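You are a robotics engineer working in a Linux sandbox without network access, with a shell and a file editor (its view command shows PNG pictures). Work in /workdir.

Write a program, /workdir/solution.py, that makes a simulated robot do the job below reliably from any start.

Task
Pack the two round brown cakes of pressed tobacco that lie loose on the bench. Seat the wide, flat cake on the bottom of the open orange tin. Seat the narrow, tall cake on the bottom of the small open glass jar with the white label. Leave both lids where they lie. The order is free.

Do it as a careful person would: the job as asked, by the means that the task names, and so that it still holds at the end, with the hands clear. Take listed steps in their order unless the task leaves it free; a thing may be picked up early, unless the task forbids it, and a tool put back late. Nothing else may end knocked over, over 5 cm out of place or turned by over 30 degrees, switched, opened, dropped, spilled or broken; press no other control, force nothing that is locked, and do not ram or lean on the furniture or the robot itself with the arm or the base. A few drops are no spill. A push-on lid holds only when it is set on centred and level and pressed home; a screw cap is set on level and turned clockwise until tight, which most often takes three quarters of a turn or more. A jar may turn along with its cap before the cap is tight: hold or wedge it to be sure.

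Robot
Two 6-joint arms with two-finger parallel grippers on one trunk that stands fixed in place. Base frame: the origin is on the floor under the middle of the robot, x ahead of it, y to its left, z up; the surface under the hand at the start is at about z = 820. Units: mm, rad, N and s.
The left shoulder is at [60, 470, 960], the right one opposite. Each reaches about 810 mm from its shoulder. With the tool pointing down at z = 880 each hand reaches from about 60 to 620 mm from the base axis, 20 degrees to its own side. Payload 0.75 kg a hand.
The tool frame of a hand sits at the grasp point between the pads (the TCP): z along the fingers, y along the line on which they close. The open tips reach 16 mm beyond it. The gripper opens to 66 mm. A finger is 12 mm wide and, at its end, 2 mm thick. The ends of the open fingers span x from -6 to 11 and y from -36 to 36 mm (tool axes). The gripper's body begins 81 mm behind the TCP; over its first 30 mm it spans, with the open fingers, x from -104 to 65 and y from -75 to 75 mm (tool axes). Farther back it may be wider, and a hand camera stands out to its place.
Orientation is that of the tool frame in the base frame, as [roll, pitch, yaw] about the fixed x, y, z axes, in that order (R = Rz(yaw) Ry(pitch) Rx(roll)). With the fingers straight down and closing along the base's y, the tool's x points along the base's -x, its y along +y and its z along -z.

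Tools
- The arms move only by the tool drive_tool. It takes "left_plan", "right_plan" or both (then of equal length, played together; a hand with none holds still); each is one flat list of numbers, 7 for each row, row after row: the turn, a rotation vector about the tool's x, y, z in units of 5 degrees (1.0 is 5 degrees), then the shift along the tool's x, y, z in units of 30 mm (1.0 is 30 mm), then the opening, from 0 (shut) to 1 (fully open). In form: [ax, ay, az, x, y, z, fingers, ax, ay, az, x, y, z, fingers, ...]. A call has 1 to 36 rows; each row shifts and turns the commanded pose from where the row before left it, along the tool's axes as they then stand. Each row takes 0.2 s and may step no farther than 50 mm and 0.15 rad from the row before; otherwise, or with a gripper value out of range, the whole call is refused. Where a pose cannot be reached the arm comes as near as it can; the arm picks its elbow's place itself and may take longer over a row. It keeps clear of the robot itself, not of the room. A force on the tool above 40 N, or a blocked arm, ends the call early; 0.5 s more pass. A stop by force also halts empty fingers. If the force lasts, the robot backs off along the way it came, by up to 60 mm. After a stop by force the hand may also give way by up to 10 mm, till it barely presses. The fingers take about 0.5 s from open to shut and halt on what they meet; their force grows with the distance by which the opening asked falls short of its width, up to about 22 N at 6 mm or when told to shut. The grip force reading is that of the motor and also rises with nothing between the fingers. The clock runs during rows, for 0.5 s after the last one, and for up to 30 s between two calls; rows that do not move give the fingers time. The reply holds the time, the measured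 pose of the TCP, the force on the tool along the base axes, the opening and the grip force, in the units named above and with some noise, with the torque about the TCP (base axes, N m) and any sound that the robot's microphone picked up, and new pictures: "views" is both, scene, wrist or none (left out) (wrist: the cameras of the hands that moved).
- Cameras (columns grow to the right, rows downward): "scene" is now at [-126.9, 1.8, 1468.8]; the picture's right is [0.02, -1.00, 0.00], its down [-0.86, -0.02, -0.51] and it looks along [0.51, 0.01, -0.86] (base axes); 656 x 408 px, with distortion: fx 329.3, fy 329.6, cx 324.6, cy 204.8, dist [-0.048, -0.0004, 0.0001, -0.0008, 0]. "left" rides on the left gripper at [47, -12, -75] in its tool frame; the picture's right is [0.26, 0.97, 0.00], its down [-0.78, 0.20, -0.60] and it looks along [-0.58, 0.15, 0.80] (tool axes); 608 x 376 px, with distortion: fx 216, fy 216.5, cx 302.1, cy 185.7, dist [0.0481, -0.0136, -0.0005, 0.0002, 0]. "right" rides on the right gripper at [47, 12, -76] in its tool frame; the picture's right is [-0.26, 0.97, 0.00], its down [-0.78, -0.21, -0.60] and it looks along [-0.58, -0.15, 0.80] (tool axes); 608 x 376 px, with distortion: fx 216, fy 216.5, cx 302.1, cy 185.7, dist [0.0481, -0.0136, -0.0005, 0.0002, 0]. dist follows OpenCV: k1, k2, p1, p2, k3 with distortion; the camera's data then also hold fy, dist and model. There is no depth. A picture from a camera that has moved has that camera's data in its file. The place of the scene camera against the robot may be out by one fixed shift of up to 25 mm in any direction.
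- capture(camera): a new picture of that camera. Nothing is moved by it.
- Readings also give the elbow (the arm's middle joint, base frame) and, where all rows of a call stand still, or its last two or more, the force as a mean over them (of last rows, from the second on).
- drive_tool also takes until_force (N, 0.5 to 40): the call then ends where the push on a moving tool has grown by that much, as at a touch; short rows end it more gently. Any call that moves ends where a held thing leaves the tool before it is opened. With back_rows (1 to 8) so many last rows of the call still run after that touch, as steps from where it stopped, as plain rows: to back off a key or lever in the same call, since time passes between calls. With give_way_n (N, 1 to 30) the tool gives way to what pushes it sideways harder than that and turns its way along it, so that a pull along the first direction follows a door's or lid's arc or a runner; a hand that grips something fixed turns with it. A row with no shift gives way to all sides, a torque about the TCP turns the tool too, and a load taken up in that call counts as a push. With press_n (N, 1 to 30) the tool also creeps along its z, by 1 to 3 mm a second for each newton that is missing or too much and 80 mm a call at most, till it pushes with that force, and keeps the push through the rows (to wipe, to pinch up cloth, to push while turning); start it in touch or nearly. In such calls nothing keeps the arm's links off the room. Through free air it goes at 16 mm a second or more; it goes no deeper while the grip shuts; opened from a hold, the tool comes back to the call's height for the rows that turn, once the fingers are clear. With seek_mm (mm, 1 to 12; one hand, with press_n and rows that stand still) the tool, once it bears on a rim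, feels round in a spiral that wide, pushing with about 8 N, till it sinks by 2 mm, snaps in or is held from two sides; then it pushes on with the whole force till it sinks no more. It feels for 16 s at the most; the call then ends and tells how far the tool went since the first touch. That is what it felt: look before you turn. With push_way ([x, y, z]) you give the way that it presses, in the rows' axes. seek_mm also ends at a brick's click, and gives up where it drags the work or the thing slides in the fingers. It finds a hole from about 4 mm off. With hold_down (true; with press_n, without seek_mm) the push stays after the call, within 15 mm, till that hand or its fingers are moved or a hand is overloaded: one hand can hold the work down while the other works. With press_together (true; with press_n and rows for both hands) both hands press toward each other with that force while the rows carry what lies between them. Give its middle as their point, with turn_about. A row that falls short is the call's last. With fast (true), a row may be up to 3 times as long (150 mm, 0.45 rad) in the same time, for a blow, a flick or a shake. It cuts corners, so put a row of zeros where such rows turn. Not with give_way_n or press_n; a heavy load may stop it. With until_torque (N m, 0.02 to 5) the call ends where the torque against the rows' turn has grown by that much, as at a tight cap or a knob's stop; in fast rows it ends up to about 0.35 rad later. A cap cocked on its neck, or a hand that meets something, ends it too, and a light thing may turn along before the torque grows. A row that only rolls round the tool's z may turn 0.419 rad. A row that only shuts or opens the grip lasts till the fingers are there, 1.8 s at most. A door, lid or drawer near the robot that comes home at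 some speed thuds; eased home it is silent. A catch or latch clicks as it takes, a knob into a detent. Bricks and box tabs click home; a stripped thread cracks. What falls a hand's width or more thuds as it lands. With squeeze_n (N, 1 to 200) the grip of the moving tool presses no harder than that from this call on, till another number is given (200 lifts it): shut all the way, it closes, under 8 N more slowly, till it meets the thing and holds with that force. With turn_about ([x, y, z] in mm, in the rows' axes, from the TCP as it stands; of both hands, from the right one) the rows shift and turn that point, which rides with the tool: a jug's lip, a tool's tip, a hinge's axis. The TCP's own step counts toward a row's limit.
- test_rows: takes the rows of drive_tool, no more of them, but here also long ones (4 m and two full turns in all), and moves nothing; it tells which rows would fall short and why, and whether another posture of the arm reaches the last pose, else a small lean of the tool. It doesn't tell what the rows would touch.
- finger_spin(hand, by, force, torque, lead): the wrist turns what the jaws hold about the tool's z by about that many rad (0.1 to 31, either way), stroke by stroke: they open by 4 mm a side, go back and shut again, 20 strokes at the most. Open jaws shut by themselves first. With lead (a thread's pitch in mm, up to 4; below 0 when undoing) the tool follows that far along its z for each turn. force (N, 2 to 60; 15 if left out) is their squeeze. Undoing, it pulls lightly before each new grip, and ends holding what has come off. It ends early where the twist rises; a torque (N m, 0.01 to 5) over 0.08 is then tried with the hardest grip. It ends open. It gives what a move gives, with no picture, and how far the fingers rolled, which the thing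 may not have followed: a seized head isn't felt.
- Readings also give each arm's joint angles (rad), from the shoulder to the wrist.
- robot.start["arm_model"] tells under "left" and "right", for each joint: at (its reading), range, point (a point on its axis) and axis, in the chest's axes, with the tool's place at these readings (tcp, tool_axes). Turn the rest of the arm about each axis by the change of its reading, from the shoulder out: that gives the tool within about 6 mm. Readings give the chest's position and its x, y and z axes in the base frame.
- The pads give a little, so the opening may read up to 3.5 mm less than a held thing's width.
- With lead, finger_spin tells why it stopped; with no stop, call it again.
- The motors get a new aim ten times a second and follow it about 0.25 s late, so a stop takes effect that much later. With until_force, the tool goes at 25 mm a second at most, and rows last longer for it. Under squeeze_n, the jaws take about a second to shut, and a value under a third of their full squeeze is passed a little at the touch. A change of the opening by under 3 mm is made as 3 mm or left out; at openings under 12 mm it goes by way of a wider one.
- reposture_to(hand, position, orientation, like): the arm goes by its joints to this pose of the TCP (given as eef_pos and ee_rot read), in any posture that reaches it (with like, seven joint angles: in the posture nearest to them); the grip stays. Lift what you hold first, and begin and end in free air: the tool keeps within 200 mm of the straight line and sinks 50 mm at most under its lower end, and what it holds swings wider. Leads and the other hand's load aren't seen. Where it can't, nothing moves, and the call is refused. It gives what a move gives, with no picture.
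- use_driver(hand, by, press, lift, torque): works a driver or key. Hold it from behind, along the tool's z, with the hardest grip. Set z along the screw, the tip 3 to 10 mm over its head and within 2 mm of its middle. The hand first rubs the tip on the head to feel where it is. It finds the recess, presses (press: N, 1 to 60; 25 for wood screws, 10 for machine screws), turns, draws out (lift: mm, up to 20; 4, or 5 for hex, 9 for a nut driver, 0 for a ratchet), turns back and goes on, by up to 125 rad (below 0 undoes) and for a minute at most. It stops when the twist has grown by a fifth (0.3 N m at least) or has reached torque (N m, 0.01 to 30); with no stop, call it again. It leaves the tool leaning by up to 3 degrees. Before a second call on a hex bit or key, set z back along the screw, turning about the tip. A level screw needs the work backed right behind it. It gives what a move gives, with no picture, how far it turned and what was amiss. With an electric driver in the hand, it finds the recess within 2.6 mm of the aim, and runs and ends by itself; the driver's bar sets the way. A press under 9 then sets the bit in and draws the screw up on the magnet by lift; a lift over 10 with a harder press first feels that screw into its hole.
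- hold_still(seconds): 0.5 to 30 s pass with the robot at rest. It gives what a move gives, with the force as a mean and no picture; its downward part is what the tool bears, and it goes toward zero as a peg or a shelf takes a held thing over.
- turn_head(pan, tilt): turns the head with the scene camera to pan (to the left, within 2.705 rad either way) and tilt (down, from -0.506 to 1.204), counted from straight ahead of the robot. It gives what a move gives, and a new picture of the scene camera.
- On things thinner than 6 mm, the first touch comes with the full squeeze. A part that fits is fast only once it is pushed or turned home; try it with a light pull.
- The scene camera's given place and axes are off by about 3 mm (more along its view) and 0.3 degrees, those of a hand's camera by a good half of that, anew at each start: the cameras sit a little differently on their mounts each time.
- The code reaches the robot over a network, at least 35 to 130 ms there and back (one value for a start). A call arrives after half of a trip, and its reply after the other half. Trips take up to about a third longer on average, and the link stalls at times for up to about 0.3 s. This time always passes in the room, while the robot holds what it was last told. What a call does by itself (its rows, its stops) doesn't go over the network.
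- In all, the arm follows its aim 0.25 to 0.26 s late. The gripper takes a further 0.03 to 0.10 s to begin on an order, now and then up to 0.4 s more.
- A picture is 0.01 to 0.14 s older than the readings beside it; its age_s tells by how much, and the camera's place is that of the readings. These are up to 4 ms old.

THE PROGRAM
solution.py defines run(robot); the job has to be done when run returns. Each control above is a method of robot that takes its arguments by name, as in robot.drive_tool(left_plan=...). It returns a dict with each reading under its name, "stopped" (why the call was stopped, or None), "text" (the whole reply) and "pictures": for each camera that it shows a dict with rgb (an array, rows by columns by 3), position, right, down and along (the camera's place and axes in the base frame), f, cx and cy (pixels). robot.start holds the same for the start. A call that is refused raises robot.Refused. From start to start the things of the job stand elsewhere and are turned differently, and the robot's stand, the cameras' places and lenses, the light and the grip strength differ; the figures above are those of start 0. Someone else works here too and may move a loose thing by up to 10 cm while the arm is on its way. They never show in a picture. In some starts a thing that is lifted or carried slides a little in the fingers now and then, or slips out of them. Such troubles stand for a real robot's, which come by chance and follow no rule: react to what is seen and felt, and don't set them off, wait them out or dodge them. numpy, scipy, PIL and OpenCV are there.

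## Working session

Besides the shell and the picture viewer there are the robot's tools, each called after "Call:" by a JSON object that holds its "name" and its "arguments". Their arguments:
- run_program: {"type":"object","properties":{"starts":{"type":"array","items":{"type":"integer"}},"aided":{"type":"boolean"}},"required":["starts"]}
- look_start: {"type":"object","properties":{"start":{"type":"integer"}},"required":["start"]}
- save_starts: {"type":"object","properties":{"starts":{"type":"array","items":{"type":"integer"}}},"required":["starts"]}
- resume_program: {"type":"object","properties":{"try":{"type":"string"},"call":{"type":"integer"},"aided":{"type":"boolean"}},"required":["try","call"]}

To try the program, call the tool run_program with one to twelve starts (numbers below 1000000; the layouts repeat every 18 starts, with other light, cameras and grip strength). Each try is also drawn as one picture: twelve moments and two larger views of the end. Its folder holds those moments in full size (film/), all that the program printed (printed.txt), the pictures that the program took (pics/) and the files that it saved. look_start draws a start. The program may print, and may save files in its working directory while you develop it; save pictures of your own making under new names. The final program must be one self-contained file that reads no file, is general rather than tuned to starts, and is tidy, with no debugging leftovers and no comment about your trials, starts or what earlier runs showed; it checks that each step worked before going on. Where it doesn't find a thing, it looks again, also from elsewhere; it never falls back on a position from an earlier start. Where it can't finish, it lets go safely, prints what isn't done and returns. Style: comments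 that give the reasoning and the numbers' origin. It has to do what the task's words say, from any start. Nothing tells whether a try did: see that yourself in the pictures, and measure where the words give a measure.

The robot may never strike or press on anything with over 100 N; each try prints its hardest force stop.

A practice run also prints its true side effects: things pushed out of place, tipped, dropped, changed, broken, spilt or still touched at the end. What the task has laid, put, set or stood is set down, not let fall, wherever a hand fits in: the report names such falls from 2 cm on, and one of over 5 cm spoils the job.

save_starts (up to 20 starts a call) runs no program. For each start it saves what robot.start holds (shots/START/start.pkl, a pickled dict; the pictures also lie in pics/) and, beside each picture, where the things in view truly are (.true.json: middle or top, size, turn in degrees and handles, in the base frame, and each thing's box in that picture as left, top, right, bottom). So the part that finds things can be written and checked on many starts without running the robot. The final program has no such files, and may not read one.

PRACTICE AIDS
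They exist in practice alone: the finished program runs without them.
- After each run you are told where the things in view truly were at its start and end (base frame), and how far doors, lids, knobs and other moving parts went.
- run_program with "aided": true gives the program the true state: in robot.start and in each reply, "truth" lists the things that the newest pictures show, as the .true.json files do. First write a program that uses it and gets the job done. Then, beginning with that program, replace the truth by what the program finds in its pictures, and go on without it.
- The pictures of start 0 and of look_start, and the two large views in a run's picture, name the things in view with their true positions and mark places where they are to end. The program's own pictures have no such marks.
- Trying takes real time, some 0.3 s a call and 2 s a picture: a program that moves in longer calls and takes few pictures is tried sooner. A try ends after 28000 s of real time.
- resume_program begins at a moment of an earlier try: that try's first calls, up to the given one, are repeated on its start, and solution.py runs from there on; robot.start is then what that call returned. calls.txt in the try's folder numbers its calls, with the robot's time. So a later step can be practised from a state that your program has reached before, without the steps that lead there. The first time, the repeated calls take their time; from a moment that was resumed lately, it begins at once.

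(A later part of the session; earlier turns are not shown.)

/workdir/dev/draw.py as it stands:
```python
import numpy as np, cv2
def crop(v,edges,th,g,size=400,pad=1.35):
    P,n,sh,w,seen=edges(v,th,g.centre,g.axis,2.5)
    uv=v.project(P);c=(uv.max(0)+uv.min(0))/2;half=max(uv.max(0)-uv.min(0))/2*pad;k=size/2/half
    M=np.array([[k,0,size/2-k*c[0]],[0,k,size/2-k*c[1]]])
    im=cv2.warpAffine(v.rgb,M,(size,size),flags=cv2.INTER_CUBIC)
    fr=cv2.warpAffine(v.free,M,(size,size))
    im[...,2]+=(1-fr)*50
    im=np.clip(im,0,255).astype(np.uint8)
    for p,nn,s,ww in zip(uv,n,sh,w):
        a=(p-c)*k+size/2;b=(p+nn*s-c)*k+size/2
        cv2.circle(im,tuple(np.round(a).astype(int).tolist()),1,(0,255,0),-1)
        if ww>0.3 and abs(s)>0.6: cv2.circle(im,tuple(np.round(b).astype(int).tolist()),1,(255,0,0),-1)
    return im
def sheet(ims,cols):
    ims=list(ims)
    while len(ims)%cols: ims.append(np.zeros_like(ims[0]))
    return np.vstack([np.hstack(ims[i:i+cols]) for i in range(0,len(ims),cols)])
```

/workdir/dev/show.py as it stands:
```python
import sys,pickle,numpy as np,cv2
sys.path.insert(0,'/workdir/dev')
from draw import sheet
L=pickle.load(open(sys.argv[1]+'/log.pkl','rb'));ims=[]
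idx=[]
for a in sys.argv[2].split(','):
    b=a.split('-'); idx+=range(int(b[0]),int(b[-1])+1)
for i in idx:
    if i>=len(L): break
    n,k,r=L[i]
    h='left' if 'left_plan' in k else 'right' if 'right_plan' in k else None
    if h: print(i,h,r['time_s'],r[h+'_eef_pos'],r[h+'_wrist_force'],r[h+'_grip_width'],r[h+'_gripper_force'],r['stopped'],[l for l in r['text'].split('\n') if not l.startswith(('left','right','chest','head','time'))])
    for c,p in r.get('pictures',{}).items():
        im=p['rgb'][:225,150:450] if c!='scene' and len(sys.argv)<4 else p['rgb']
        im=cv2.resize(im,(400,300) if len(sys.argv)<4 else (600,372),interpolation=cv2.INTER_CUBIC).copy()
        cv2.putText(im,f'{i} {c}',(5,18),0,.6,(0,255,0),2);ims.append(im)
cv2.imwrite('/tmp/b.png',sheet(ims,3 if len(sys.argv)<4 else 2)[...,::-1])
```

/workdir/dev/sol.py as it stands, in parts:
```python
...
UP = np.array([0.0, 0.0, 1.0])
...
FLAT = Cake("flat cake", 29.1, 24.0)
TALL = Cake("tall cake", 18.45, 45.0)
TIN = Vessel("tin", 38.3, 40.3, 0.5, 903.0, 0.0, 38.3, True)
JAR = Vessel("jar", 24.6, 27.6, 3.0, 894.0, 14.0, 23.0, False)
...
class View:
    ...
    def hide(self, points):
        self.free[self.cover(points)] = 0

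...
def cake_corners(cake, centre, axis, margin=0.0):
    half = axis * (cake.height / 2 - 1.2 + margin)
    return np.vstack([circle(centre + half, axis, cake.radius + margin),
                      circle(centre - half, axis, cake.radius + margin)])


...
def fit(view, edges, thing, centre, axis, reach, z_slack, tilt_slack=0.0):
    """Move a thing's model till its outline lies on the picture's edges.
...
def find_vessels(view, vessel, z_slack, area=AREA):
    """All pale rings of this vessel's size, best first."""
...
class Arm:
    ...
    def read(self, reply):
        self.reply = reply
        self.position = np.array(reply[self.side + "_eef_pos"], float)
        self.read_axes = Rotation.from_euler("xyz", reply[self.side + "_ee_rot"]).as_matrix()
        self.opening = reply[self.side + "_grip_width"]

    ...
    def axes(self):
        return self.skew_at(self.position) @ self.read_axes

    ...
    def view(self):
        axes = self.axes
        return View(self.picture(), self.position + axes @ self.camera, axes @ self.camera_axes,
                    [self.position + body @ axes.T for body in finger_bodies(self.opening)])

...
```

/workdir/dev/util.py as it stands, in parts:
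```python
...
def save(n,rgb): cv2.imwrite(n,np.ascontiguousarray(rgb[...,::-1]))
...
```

Call:
{"name": "run_program", "arguments": {"starts": [0,5]}}

```text
start 0: the program ran to its end; ended at 64 s after 41 calls; force stops 0; side effects: tin open was pushed out of place; tin open is still touched; picture: runs/005_start0/film.png
truly, at the start (base frame, mm): pressed tobacco cake middle [345.0, -285.0, 832.0], turned 77.0 degrees; tin open top [386.0, -156.0, 824.0], turned 45.0 degrees; pressed tobacco cake middle [249.0, 201.0, 842.0], turned -89.0 degrees; jar top [366.0, 165.0, 824.0], turned 41.0 degrees; tobacco tin middle [386.0, -156.0, 861.0], turned 45.0 degrees; sample jar middle [366.0, 165.0, 864.0], turned 41.0 degrees; second flip-top pack lid middle [490.0, 200.0, 915.0], turned to -0.0 degrees (shut 0.0, open 130.0); cigarette middle [450.0, 80.0, 828.0], turned -89.0 degrees; flip-top pack middle [490.0, 200.0, 860.0], turned -98.0 degrees; cigarette middle [473.0, 80.0, 828.0], turned -88.0 degrees; flip-top pack lid middle [510.0, 283.0, 904.0], turned to 115.0 degrees (shut 0.0, open 130.0); cigarette tray middle [485.0, 80.0, 829.0], turned -90.0 degrees; cigarette middle [496.0, 80.0, 828.0], turned -91.0 degrees; flip-top pack middle [480.0, 280.0, 860.0], turned -85.0 degrees; tobacco pouch middle [554.0, -100.0, 826.0]; lid middle [350.0, 330.0, 827.0], turned -90.0 degrees
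truly, at the end (base frame, mm): pressed tobacco cake middle [300.0, -305.0, 1017.0], turned 79.0 degrees; tin open top [304.0, -303.0, 1004.0], turned 36.0 degrees; pressed tobacco cake middle [370.0, 156.0, 846.0], turned -77.0 degrees; jar top [366.0, 165.0, 824.0], turned 42.0 degrees; tobacco tin middle [305.0, -302.0, 1042.0], turned 36.0 degrees; lid middle [350.0, 330.0, 827.0], turned -90.0 degrees; second flip-top pack lid middle [490.0, 200.0, 915.0], turned to -0.0 degrees (shut 0.0, open 130.0); flip-top pack lid middle [510.0, 283.0, 904.0], turned to 115.0 degrees (shut 0.0, open 130.0); sample jar middle [366.0, 165.0, 864.0], turned 42.0 degrees; flip-top pack middle [480.0, 280.0, 860.0], turned -85.0 degrees; flip-top pack middle [490.0, 200.0, 860.0], turned -98.0 degrees; cigarette pack middle [485.0, 380.0, 831.0], turned -87.0 degrees; cigarette pack middle [485.0, 465.0, 831.0], turned -94.0 degrees; lid middle [550.0, -280.0, 827.0], turned -90.0 degrees; cigarette middle [450.0, 80.0, 828.0], turned -89.0 degrees; cigarette middle [473.0, 80.0, 828.0], turned -88.0 degrees
truly, parts that move: second flip-top pack lid turns from 0 (shut) to 130 (open) degrees: -0 at the start, -0 to -0 on the way, -0 at the end; flip-top pack lid turns from 0 (shut) to 130 (open) degrees: 115 at the start, 115 to 115 on the way, 115 at the end; stationery drawer slides from 0 (shut) to 348 (open) mm: 0 at the start, 0 to 0 on the way, 0 at the end; bench scale tare button slides from 0 (shut) to 2 (open) mm: -0 at the start, -0 to -0 on the way, -0 at the end; pouch sealer timer dial turns from 0 (shut) to 120 (open) degrees: 0 at the start, 0 to 0 on the way, 0 at the end; pouch drawer slides from 0 (shut) to 348 (open) mm: 0 at the start, 0 to 0 on the way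, 0 at the end
-4.68 115.68]
  miss [ 1.63 -1.08 -0.16] [0.5, -2.0, 6.8]
35 Sighting(centre=array([242.61, 200.82, 844.02]), axis=array([-0.01,  0.01,  1.  ]), quality=np.float64(1.0), seen=np.float64(1.0)) tip-top [-1.   -0.63 67.78]
  miss [ 0.94  0.19 -0.1 ] [-0.2, -1.9, 6.9]
18 Sighting(centre=array([243.31, 202.14, 843.43]), axis=array([-0.01, -0.  ,  1.  ]), quality=np.float64(1.0), seen=np.float64(1.0)) tip-top [-0.7   0.05 35.57]
  miss [1.01 0.13 0.41] [1.0, -1.3, 6.1]
7 Sighting(centre=array([243.89, 202.34, 843.69]), axis=array([0., 0., 1.]), quality=np.float64(0.9895833333333334), seen=np.float64(1.0)) tip-top [ 0.01 -0.35 18.11]
  miss [ 0.11 -0.05  0.91] [0.8, -0.8, 6.8]
-6.0 Sighting(centre=array([244.67, 202.23, 843.58]), axis=array([-0., -0.,  1.]), quality=np.float64(1.0), seen=np.float64(1.0)) tip-top [-0.67  0.07  8.02]
  miss [ 1.23 -0.43 -0.98] [0.6, -0.6, 6.7]
Sighting(centre=array([245.33, 202.04, 843.12]), axis=array([-0., -0.,  1.]), quality=np.float64(0.9791666666666666), seen=np.float64(1.0)) tip-top [ 0.57 -0.24 -6.52]
grip 36.8 6.0 [ 1.91 -0.29 28.86] Sighting(centre=array([245.38, 202.61, 843.75]), axis=array([-0.01, -0.  ,  1.  ]), quality=np.float64(1.0), seen=np.float64(0.7291666666666666))
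lifted 36.8 6.3 [ 1.59 -0.2  29.25] Sighting(centre=array([244.76, 203.13, 951.89]), axis=array([-0.  , -0.01,  1.  ]), quality=np.float64(1.0), seen=np.float64(0.7291666666666666))
mouth Sighting(centre=array([360.71, 163.55, 897.56]), axis=array([ 0.01, -0.  ,  1.  ]), quality=np.float64(1.0), seen=np.float64(0.8020833333333334))
22 miss [ 1.86 -2.86 -0.25] [5.2, -4.3, 4.6] held [ 1.43 -0.09 29.69] [-0.56  0.53] 1.00 0.72 mouth [359.57 165.12 897.54] 0.96 0.59 [ 2.83 -4.47 58.57]
12 miss [ 0.09  0.5  -2.92] [8.0, -9.0, 3.7] held [ 1.6  -0.22 29.38] [-0.11 -0.18] 0.99 0.73 mouth [360.54 165.38 897.55] 1.00 0.51 [-1.15  0.5  45.65]
5 miss [-0.02  0.08 -0.57] [6.8, -7.5, 4.3] held [ 1.64 -0.22 29.31] [-0.62  0.24] 1.00 0.73 mouth [360.61 165.3  897.56] 1.00 0.53 [-0.12  0.18 41.  ]
-19.0 miss [0.39 0.05 8.5 ] [1.8, -2.1, 5.4] held [ 1.66 -0.24 29.24] [-1.39  1.05] 1.00 0.73 mouth [361.17 165.55 897.53] 1.00 0.54 [ 0.25 -0.59 26.06]
-34.0 miss [-0.05 -0.11  0.19] [1.0, -1.8, 6.3] held [ 1.63 -0.23 29.18] [-1.51  0.94] 0.79 0.74 mouth [362.2  165.72 897.49] 0.94 0.33 [-1.01 -0.42  2.96]
-38.0 miss [-0.09 -0.83  0.36] [1.2, -3.6, 9.1] held [ 1.53 -0.19 28.95] [-2.73  0.68] 0.70 0.73 mouth [362.46 165.76 897.45] 0.92 0.41 [ 0.12 -0.99 -1.42]
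released 41.6

start 5: the program ran to its end; ended at 68 s after 41 calls; force stops 0; side effects: none; picture: runs/005_start5/film.png
truly, at the start (base frame, mm): pressed tobacco cake middle [373.0, -298.0, 832.0], turned 67.0 degrees; tin open top [381.0, -122.0, 824.0], turned -127.0 degrees; pressed tobacco cake middle [257.0, 140.0, 842.0], turned -5.0 degrees; jar top [359.0, 226.0, 824.0], turned 164.0 degrees; sample jar middle [359.0, 226.0, 864.0], turned 164.0 degrees; second flip-top pack lid middle [521.0, 200.0, 915.0], turned to -0.0 degrees (shut 0.0, open 130.0); tobacco tin middle [381.0, -122.0, 861.0], turned -127.0 degrees; cigarette middle [481.0, 80.0, 828.0], turned -89.0 degrees; cigarette middle [504.0, 80.0, 828.0], turned -88.0 degrees; flip-top pack middle [521.0, 200.0, 860.0], turned -98.0 degrees; cigarette tray middle [516.0, 80.0, 829.0], turned -90.0 degrees; cigarette middle [527.0, 80.0, 828.0], turned -91.0 degrees; flip-top pack lid middle [541.0, 283.0, 904.0], turned to 115.0 degrees (shut 0.0, open 130.0); lid middle [381.0, 330.0, 827.0], turned -90.0 degrees; flip-top pack middle [511.0, 280.0, 860.0], turned -85.0 degrees; torn cigarette middle [550.0, 80.0, 828.0], turned -87.0 degrees
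truly, at the end (base frame, mm): pressed tobacco cake middle [377.0, -126.0, 836.0], turned 86.0 degrees; pressed tobacco cake middle [358.0, 226.0, 846.0], turned 14.0 degrees; jar top [359.0, 226.0, 824.0], turned 164.0 degrees; sample jar middle [359.0, 226.0, 864.0], turned 164.0 degrees; lid middle [381.0, 330.0, 827.0], turned -90.0 degrees; second flip-top pack lid middle [521.0, 200.0, 915.0], turned to -0.0 degrees (shut 0.0, open 130.0); flip-top pack lid middle [541.0, 283.0, 904.0], turned to 115.0 degrees (shut 0.0, open 130.0); tobacco tin middle [380.0, -123.0, 861.0], turned -127.0 degrees; flip-top pack middle [511.0, 280.0, 860.0], turned -85.0 degrees; flip-top pack middle [521.0, 200.0, 860.0], turned -98.0 degrees; cigarette pack middle [516.0, 380.0, 831.0], turned -87.0 degrees; lid middle [550.0, -280.0, 827.0], turned -90.0 degrees; cigarette pack middle [516.0, 465.0, 831.0], turned -94.0 degrees; cigarette middle [481.0, 80.0, 828.0], turned -89.0 degrees; cigarette middle [504.0, 80.0, 828.0], turned -88.0 degrees; cigarette tray middle [516.0, 80.0, 829.0], turned -90.0 degrees
truly, parts that move: second flip-top pack lid turns from 0 (shut) to 130 (open) degrees: -0 at the start, -0 to -0 on the way, -0 at the end; flip-top pack lid turns from 0 (shut) to 130 (open) degrees: 115 at the start, 115 to 115 on the way, 115 at the end; stationery drawer slides from 0 (shut) to 348 (open) mm: 0 at the start, 0 to 0 on the way, 0 at the end; bench scale tare button slides from 0 (shut) to 2 (open) mm: -0 at the start, -0 to -0 on the way, -0 at the end; pouch sealer timer dial turns from 0 (shut) to 120 (open) degrees: 0 at the start, 0 to 0 on the way, 0 at the end; pouch drawer slides from 0 (shut) to 348 (open) mm: 0 at the start, 0 to 0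 on the way, 0 at the end
oat64(1.0), seen=np.float64(1.0)) tip-top [  5.24  -9.84 110.78]
  miss [ 2.71 -3.75  3.16] [1.5, -2.3, 6.6]
35 Sighting(centre=array([254.99, 141.12, 843.59]), axis=array([-0.,  0.,  1.]), quality=np.float64(1.0), seen=np.float64(1.0)) tip-top [ 2.03 -3.46 73.31]
  miss [ 0.95 -0.59  1.81] [0.3, -1.8, 6.1]
18 Sighting(centre=array([255.17, 141.21, 843.66]), axis=array([-0.01,  0.  ,  1.  ]), quality=np.float64(1.0), seen=np.float64(1.0)) tip-top [ 0.64 -0.65 36.74]
  miss [ 0.67 -1.04 -0.1 ] [1.5, -1.2, 7.0]
7 Sighting(centre=array([254.92, 141.13, 843.56]), axis=array([ 0., -0.,  1.]), quality=np.float64(1.0), seen=np.float64(1.0)) tip-top [ 0.39 -0.77 18.04]
  miss [-0.61  0.63 -0.36] [2.1, -1.7, 6.7]
-6.0 Sighting(centre=array([255.09, 141.36, 843.61]), axis=array([-0., -0.,  1.]), quality=np.float64(1.0), seen=np.float64(1.0)) tip-top [-0.78  0.4   6.59]
  miss [-0.38 -0.5  -0.41] [0.6, -0.8, 5.8]
Sighting(centre=array([255.32, 141.18, 843.29]), axis=array([ 0., -0.,  1.]), quality=np.float64(1.0), seen=np.float64(1.0)) tip-top [-0.61 -0.32 -6.09]
grip 37.0 5.8 [ 2.1  -0.21 30.57] Sighting(centre=array([253.74, 140.17, 843.53]), axis=array([ 0., -0.,  1.]), quality=np.float64(1.0), seen=np.float64(0.75))
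lifted 37.0 6.4 [ 1.87 -0.19 30.92] Sighting(centre=array([254.31, 141.68, 948.94]), axis=array([ 0.01, -0.02,  1.  ]), quality=np.float64(1.0), seen=np.float64(0.7395833333333334))
mouth Sighting(centre=array([357.06, 225.24, 896.84]), axis=array([0.01, 0.  , 1.  ]), quality=np.float64(1.0), seen=np.float64(0.8333333333333334))
22 miss [ 1.48 -2.6  -3.13] [9.2, -5.4, 3.9] held [ 2.15 -0.36 30.58] [ 0.58 -0.33] 1.00 0.75 mouth [356.2  226.26 896.85] 0.94 0.56 [ 2.31 -3.5  55.24]
12 miss [-0.61 -0.63 -4.98] [11.1, -11.7, 2.4] held [ 1.95 -0.2  30.73] [ 0.72 -0.7 ] 1.00 0.75 mouth [356.34 226.34 896.83] 0.92 0.51 [-1.12 -0.38 43.55]
5 miss [-0.04  0.22 -1.09] [12.2, -11.4, 2.3] held [ 1.97 -0.17 30.75] [ 0.26 -0.14] 1.00 0.75 mouth [356.3  226.32 896.82] 0.94 0.53 [-0.05  0.26 40.39]
-19.0 miss [0.34 1.02 7.98] [6.2, -4.8, 4.3] held [ 1.93 -0.17 30.79] [-0.8   0.49] 1.00 0.75 mouth [356.85 226.36 896.83] 0.92 0.52 [ 0.34  0.65 25.4 ]
-34.0 miss [-0.29 -1.72  6.03] [1.4, -0.3, 6.0] held [ 1.91 -0.15 30.84] [-0.99  0.52] 1.00 0.75 mouth [356.91 226.24 896.83] 0.94 0.52 [ 0.12 -1.91  8.64]
-38.0 miss [-0.41 -0.38 -0.53] [-0.3, -0.1, 3.3] held [ 1.97 -0.18 30.7 ] [-1.8 -0.3] 0.68 0.74 mouth [357.08 226.28 896.82] 0.91 0.35 [-0.14 -0.33 -2.32]
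released 42.0
```

```bash
cd /workdir; for s in 0 5; do sed -e 's/np.float64//g; s/array//g; s/Sighting//g' runs/005_start$s/printed.txt | sed -n '13,23p' | cut -c1-200; done; python3 dev/show.py runs/005_start0 19-21 ; cp /tmp/b.png /tmp/a.png;  python3 dev/show.py runs/005_start5 19-21; python3 -c "
import cv2,numpy as np
cv2.imwrite('/tmp/b.png',np.vstack([cv2.imread('/tmp/a.png'),cv2.imread('/tmp/b.png')]))"
```

```text
(centre=([ 340.74, -284.26,  831.88]), axis=([0.02, 0.02, 1.  ]), quality=(0.8333333333333334), seen=(0.9375)) tip-top [-0.93  0.97 -4.88]
grip 56.8 5.6 [ 1.56  0.49 21.73] (centre=([ 340.52, -282.94,  831.67]), axis=([0.  , 0.02, 1.  ]), quality=(0.8831168831168831), seen=(0.8020833333333334))
lifted 57.0 5.7 [ 1.49  0.43 21.97] (centre=([ 337.81, -283.86,  932.67]), axis=([0.  , 0.02, 1.  ]), quality=(0.8461538461538461), seen=(0.8125))
mouth (centre=([ 373.38, -155.12,  904.58]), axis=([0.01, 0.01, 1.  ]), quality=(0.6724137931034483), seen=(0.6041666666666666))
22 miss [1.5  0.8  3.27] [-4.9, -5.1, 0.3] held [ 1.1   0.47 21.74] [0.69 0.7 ] 0.81 0.80 mouth [ 374.64 -158.96  904.56] 0.55 0.49 [ 0.09  4.29 37.34]
12 miss [1.11 0.37 2.34] [1.9, 1.7, 6.0] held [ 1.45  0.43 21.69] [-0.65  0.15] 0.79 0.80 mouth [ 375.57 -158.97  904.53] 0.52 0.48 [-0.07  0.35 26.15]
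5 miss [0.86 0.27 0.34] [2.0, 2.8, 6.5] held [ 1.63  0.58 21.93] [-0.76  0.02] 0.82 0.80 mouth [ 376.72 -158.29  904.5 ] 0.49 0.47 [-0.37 -0.4  17.49]
-9.5 miss [-0.07 -0.42 -0.11] [1.8, 3.7, 7.3] held [ 1.68  0.63 21.81] [ 0.16 -0.47] 0.66 0.79 mouth [ 378.11 -157.86  904.48] 0.45 0.46 [-1.27 -0.61  2.44]
-15.0 miss [-0.33  0.31 -0.06] [1.7, 3.0, 6.4] held [ 1.47  0.64 21.78] [-1.24  1.71] 0.66 0.79 mouth [ 378.74 -157.33  904.44] 0.43 0.46 [-0.62 -0.47 -1.69]
-19.0 miss [-1.17 -1.04 -1.18] [-3.5, -2.1, 3.5] held [ 1.5   0.22 20.44] [-1.37 -0.09] 0.59 0.79 mouth [ 379.04 -157.09  904.1 ] 0.52 0.74 [-1.92 -1.16 -9.25]
released 60.0
(centre=([ 369.67, -296.52,  831.84]), axis=([-0.03,  0.01,  1.  ]), quality=(0.8651685393258427), seen=(0.9270833333333334)) tip-top [-1.49  0.77 -5.64]
grip 56.8 7.7 [ 1.31  0.57 21.45] (centre=([ 369.3 , -295.62,  832.05]), axis=([-0.03,  0.01,  1.  ]), quality=(0.9210526315789473), seen=(0.7916666666666666))
lifted 56.8 7.4 [ 1.2   0.51 21.42] (centre=([ 365.72, -295.85,  930.92]), axis=([-0.03,  0.  ,  1.  ]), quality=(0.8552631578947368), seen=(0.7916666666666666))
mouth (centre=([ 370.59, -123.5 ,  906.56]), axis=([0.01, 0.01, 1.  ]), quality=(0.65625), seen=(0.6666666666666666))
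22 miss [1.92 2.85 2.94] [5.6, 5.1, 6.5] held [ 1.09  0.47 21.6 ] [-1.92 -1.08] 0.88 0.79 mouth [ 372.13 -123.89  906.54] 0.50 0.50 [ 0.53  3.31 37.1 ]
12 miss [0.13 0.21 2.42] [2.5, 4.2, 6.5] held [ 1.14  0.49 21.45] [-1.97 -0.98] 0.87 0.78 mouth [ 372.79 -123.98  906.52] 0.51 0.47 [-0.63  0.29 26.43]
5 miss [-0.34 -0.12  0.23] [2.4, 4.4, 6.6] held [ 1.24  0.55 21.44] [-2.03 -0.86] 0.92 0.78 mouth [ 373.02 -124.2   906.52] 0.49 0.47 [-0.59  0.12 17.2 ]
-9.5 miss [ 1.03 -0.36 -0.1 ] [2.7, 3.5, 6.4] held [ 1.2   0.58 21.48] [-2.15 -0.37] 0.80 0.78 mouth [ 374.1  -123.49  906.5 ] 0.44 0.47 [-0.17 -1.08  2.86]
-15.0 miss [-0.07  0.78  0.46] [3.2, 3.2, 5.9] held [ 1.25  0.54 21.04] [-1.1  -0.86] 0.83 0.79 mouth [ 374.27 -123.07  906.49] 0.41 0.46 [-0.1   0.48 -2.37]
-19.0 miss [0.33 0.17 0.03] [4.5, 2.9, 5.6] held [ 1.12  0.44 20.88] [-1.28 -0.54] 0.72 0.78 mouth [ 373.93 -121.86  906.45] 0.39 0.74 [ 0.3  -1.14 -7.08]
released 61.9
19 right 28.6 [378.8, -157.5, 916.7] [-3.5, -2.1, 3.5] 56.8 5.8 None []
20 right 30.1 [379.1, -157.5, 916.6] [-4.2, -2.6, 3.7] 60.0 0.0 None []
21 right 32.1 [379.1, -158.6, 975.3] [-0.7, -1.0, -10.2] 60.0 0.0 None []
19 right 30.5 [375.7, -122.4, 920.4] [4.5, 2.9, 5.6] 56.8 7.5 None []
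20 right 32.1 [375.4, -122.9, 919.8] [-0.9, -1.3, 4.4] 61.9 0.1 None []
21 right 34.1 [374.5, -123.9, 974.7] [-1.6, -1.4, -9.7] 61.9 0.1 None []
```

View /tmp/b.png

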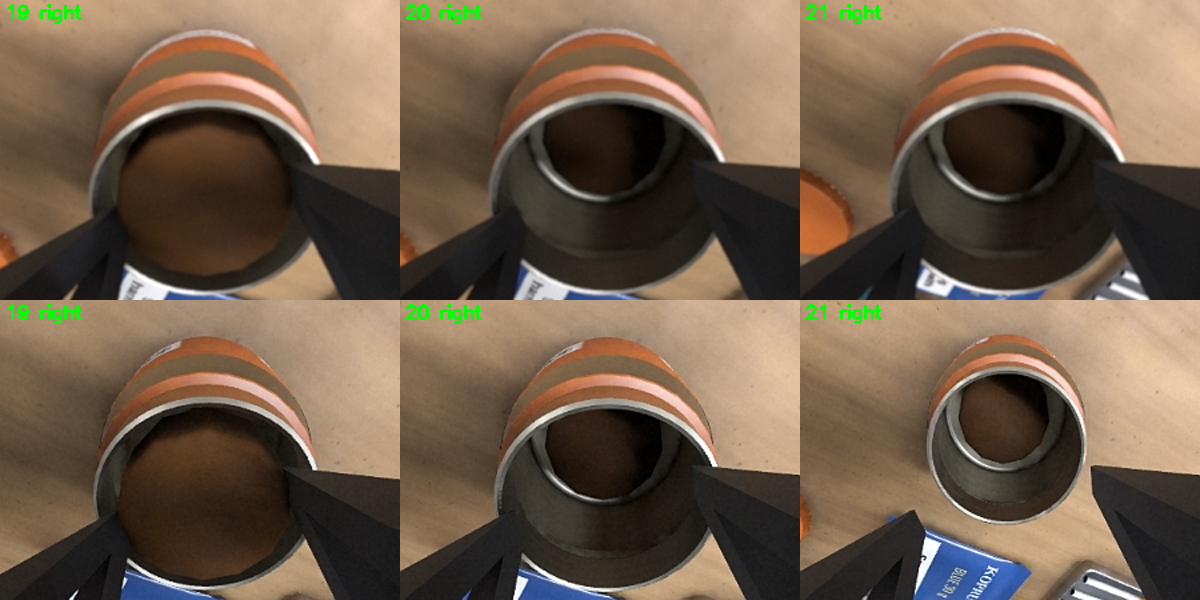

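```bash
cd /workdir; cat > dev/replay.py <<'EOF'
import sys,pickle; sys.path.insert(0,'/workdir/dev')
from sol import *
from draw import crop,sheet
from util import save
np.set_printoptions(suppress=True,precision=2,linewidth=200)
class Fake:
    def __init__(s,L): s.start=L[0][2]
def load(d): return pickle.load(open('/workdir/runs/'+d+'/log.pkl','rb'))
def arm_at(L,i):
    n,k,r=L[i];h='left' if 'left_plan' in k else 'right'
    a=Arm(Fake(L),h);a.read(r);return a
EOF
python3 -c "
import sys; sys.path.insert(0,'dev')
from replay import *
ims=[]
for d in ('005_start0','005_start5'):
  L=load(d)
  for ii,cake,ves,held in (((13,15,18),FLAT,TIN,[1.5,0,21.7]),((32,35,37),TALL,JAR,[1.8,0,29.5])):
    m=None
    for i in ii:
        a=arm_at(L,i);v=a.view()
        s=fit(v,cake_edges,cake,a.position+a.axes@held,UP,8,20,.1)
        v.hide(cake_corners(cake,s.centre,s.axis,1.))
        if m is None: m=find_vessels(v,ves,10.)[0][1]
        m=fit(v,rim_edges,ves,m.centre,s.axis,8.,20.,0.02)
        print(d,i,m.centre,m.quality,m.seen)
        ims.append(crop(v,rim_edges,ves,m,pad=1.15))
save('/tmp/b.png',sheet(ims,3))
"
```

```text
005_start0 13 [ 382.78 -156.05  912.98] 0.7272727272727273 0.5729166666666666
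005_start0 15 [ 382.49 -153.3   908.09] 1.0 0.4375
005_start0 18 [ 383.09 -153.83  908.04] 0.7307692307692307 0.5416666666666666
005_start0 32 [361.61 156.45 898.72] 1.0 0.8020833333333334
005_start0 35 [361.86 160.75 897.53] 1.0 0.53125
005_start0 37 [364.43 163.32 896.37] 0.9032258064516129 0.3229166666666667
005_start5 13 [ 378.69 -121.29  906.86] 0.7166666666666667 0.625
005_start5 15 [ 381.23 -118.9   906.8 ] 1.0 0.4375
005_start5 18 [ 380.72 -119.21  906.56] 0.9574468085106383 0.4895833333333333
005_start5 32 [358.37 223.5  895.88] 1.0 0.8333333333333334
005_start5 35 [357.63 225.57 894.85] 0.9019607843137255 0.53125
005_start5 37 [358.36 226.31 895.69] 0.9387755102040817 0.5104166666666666
```

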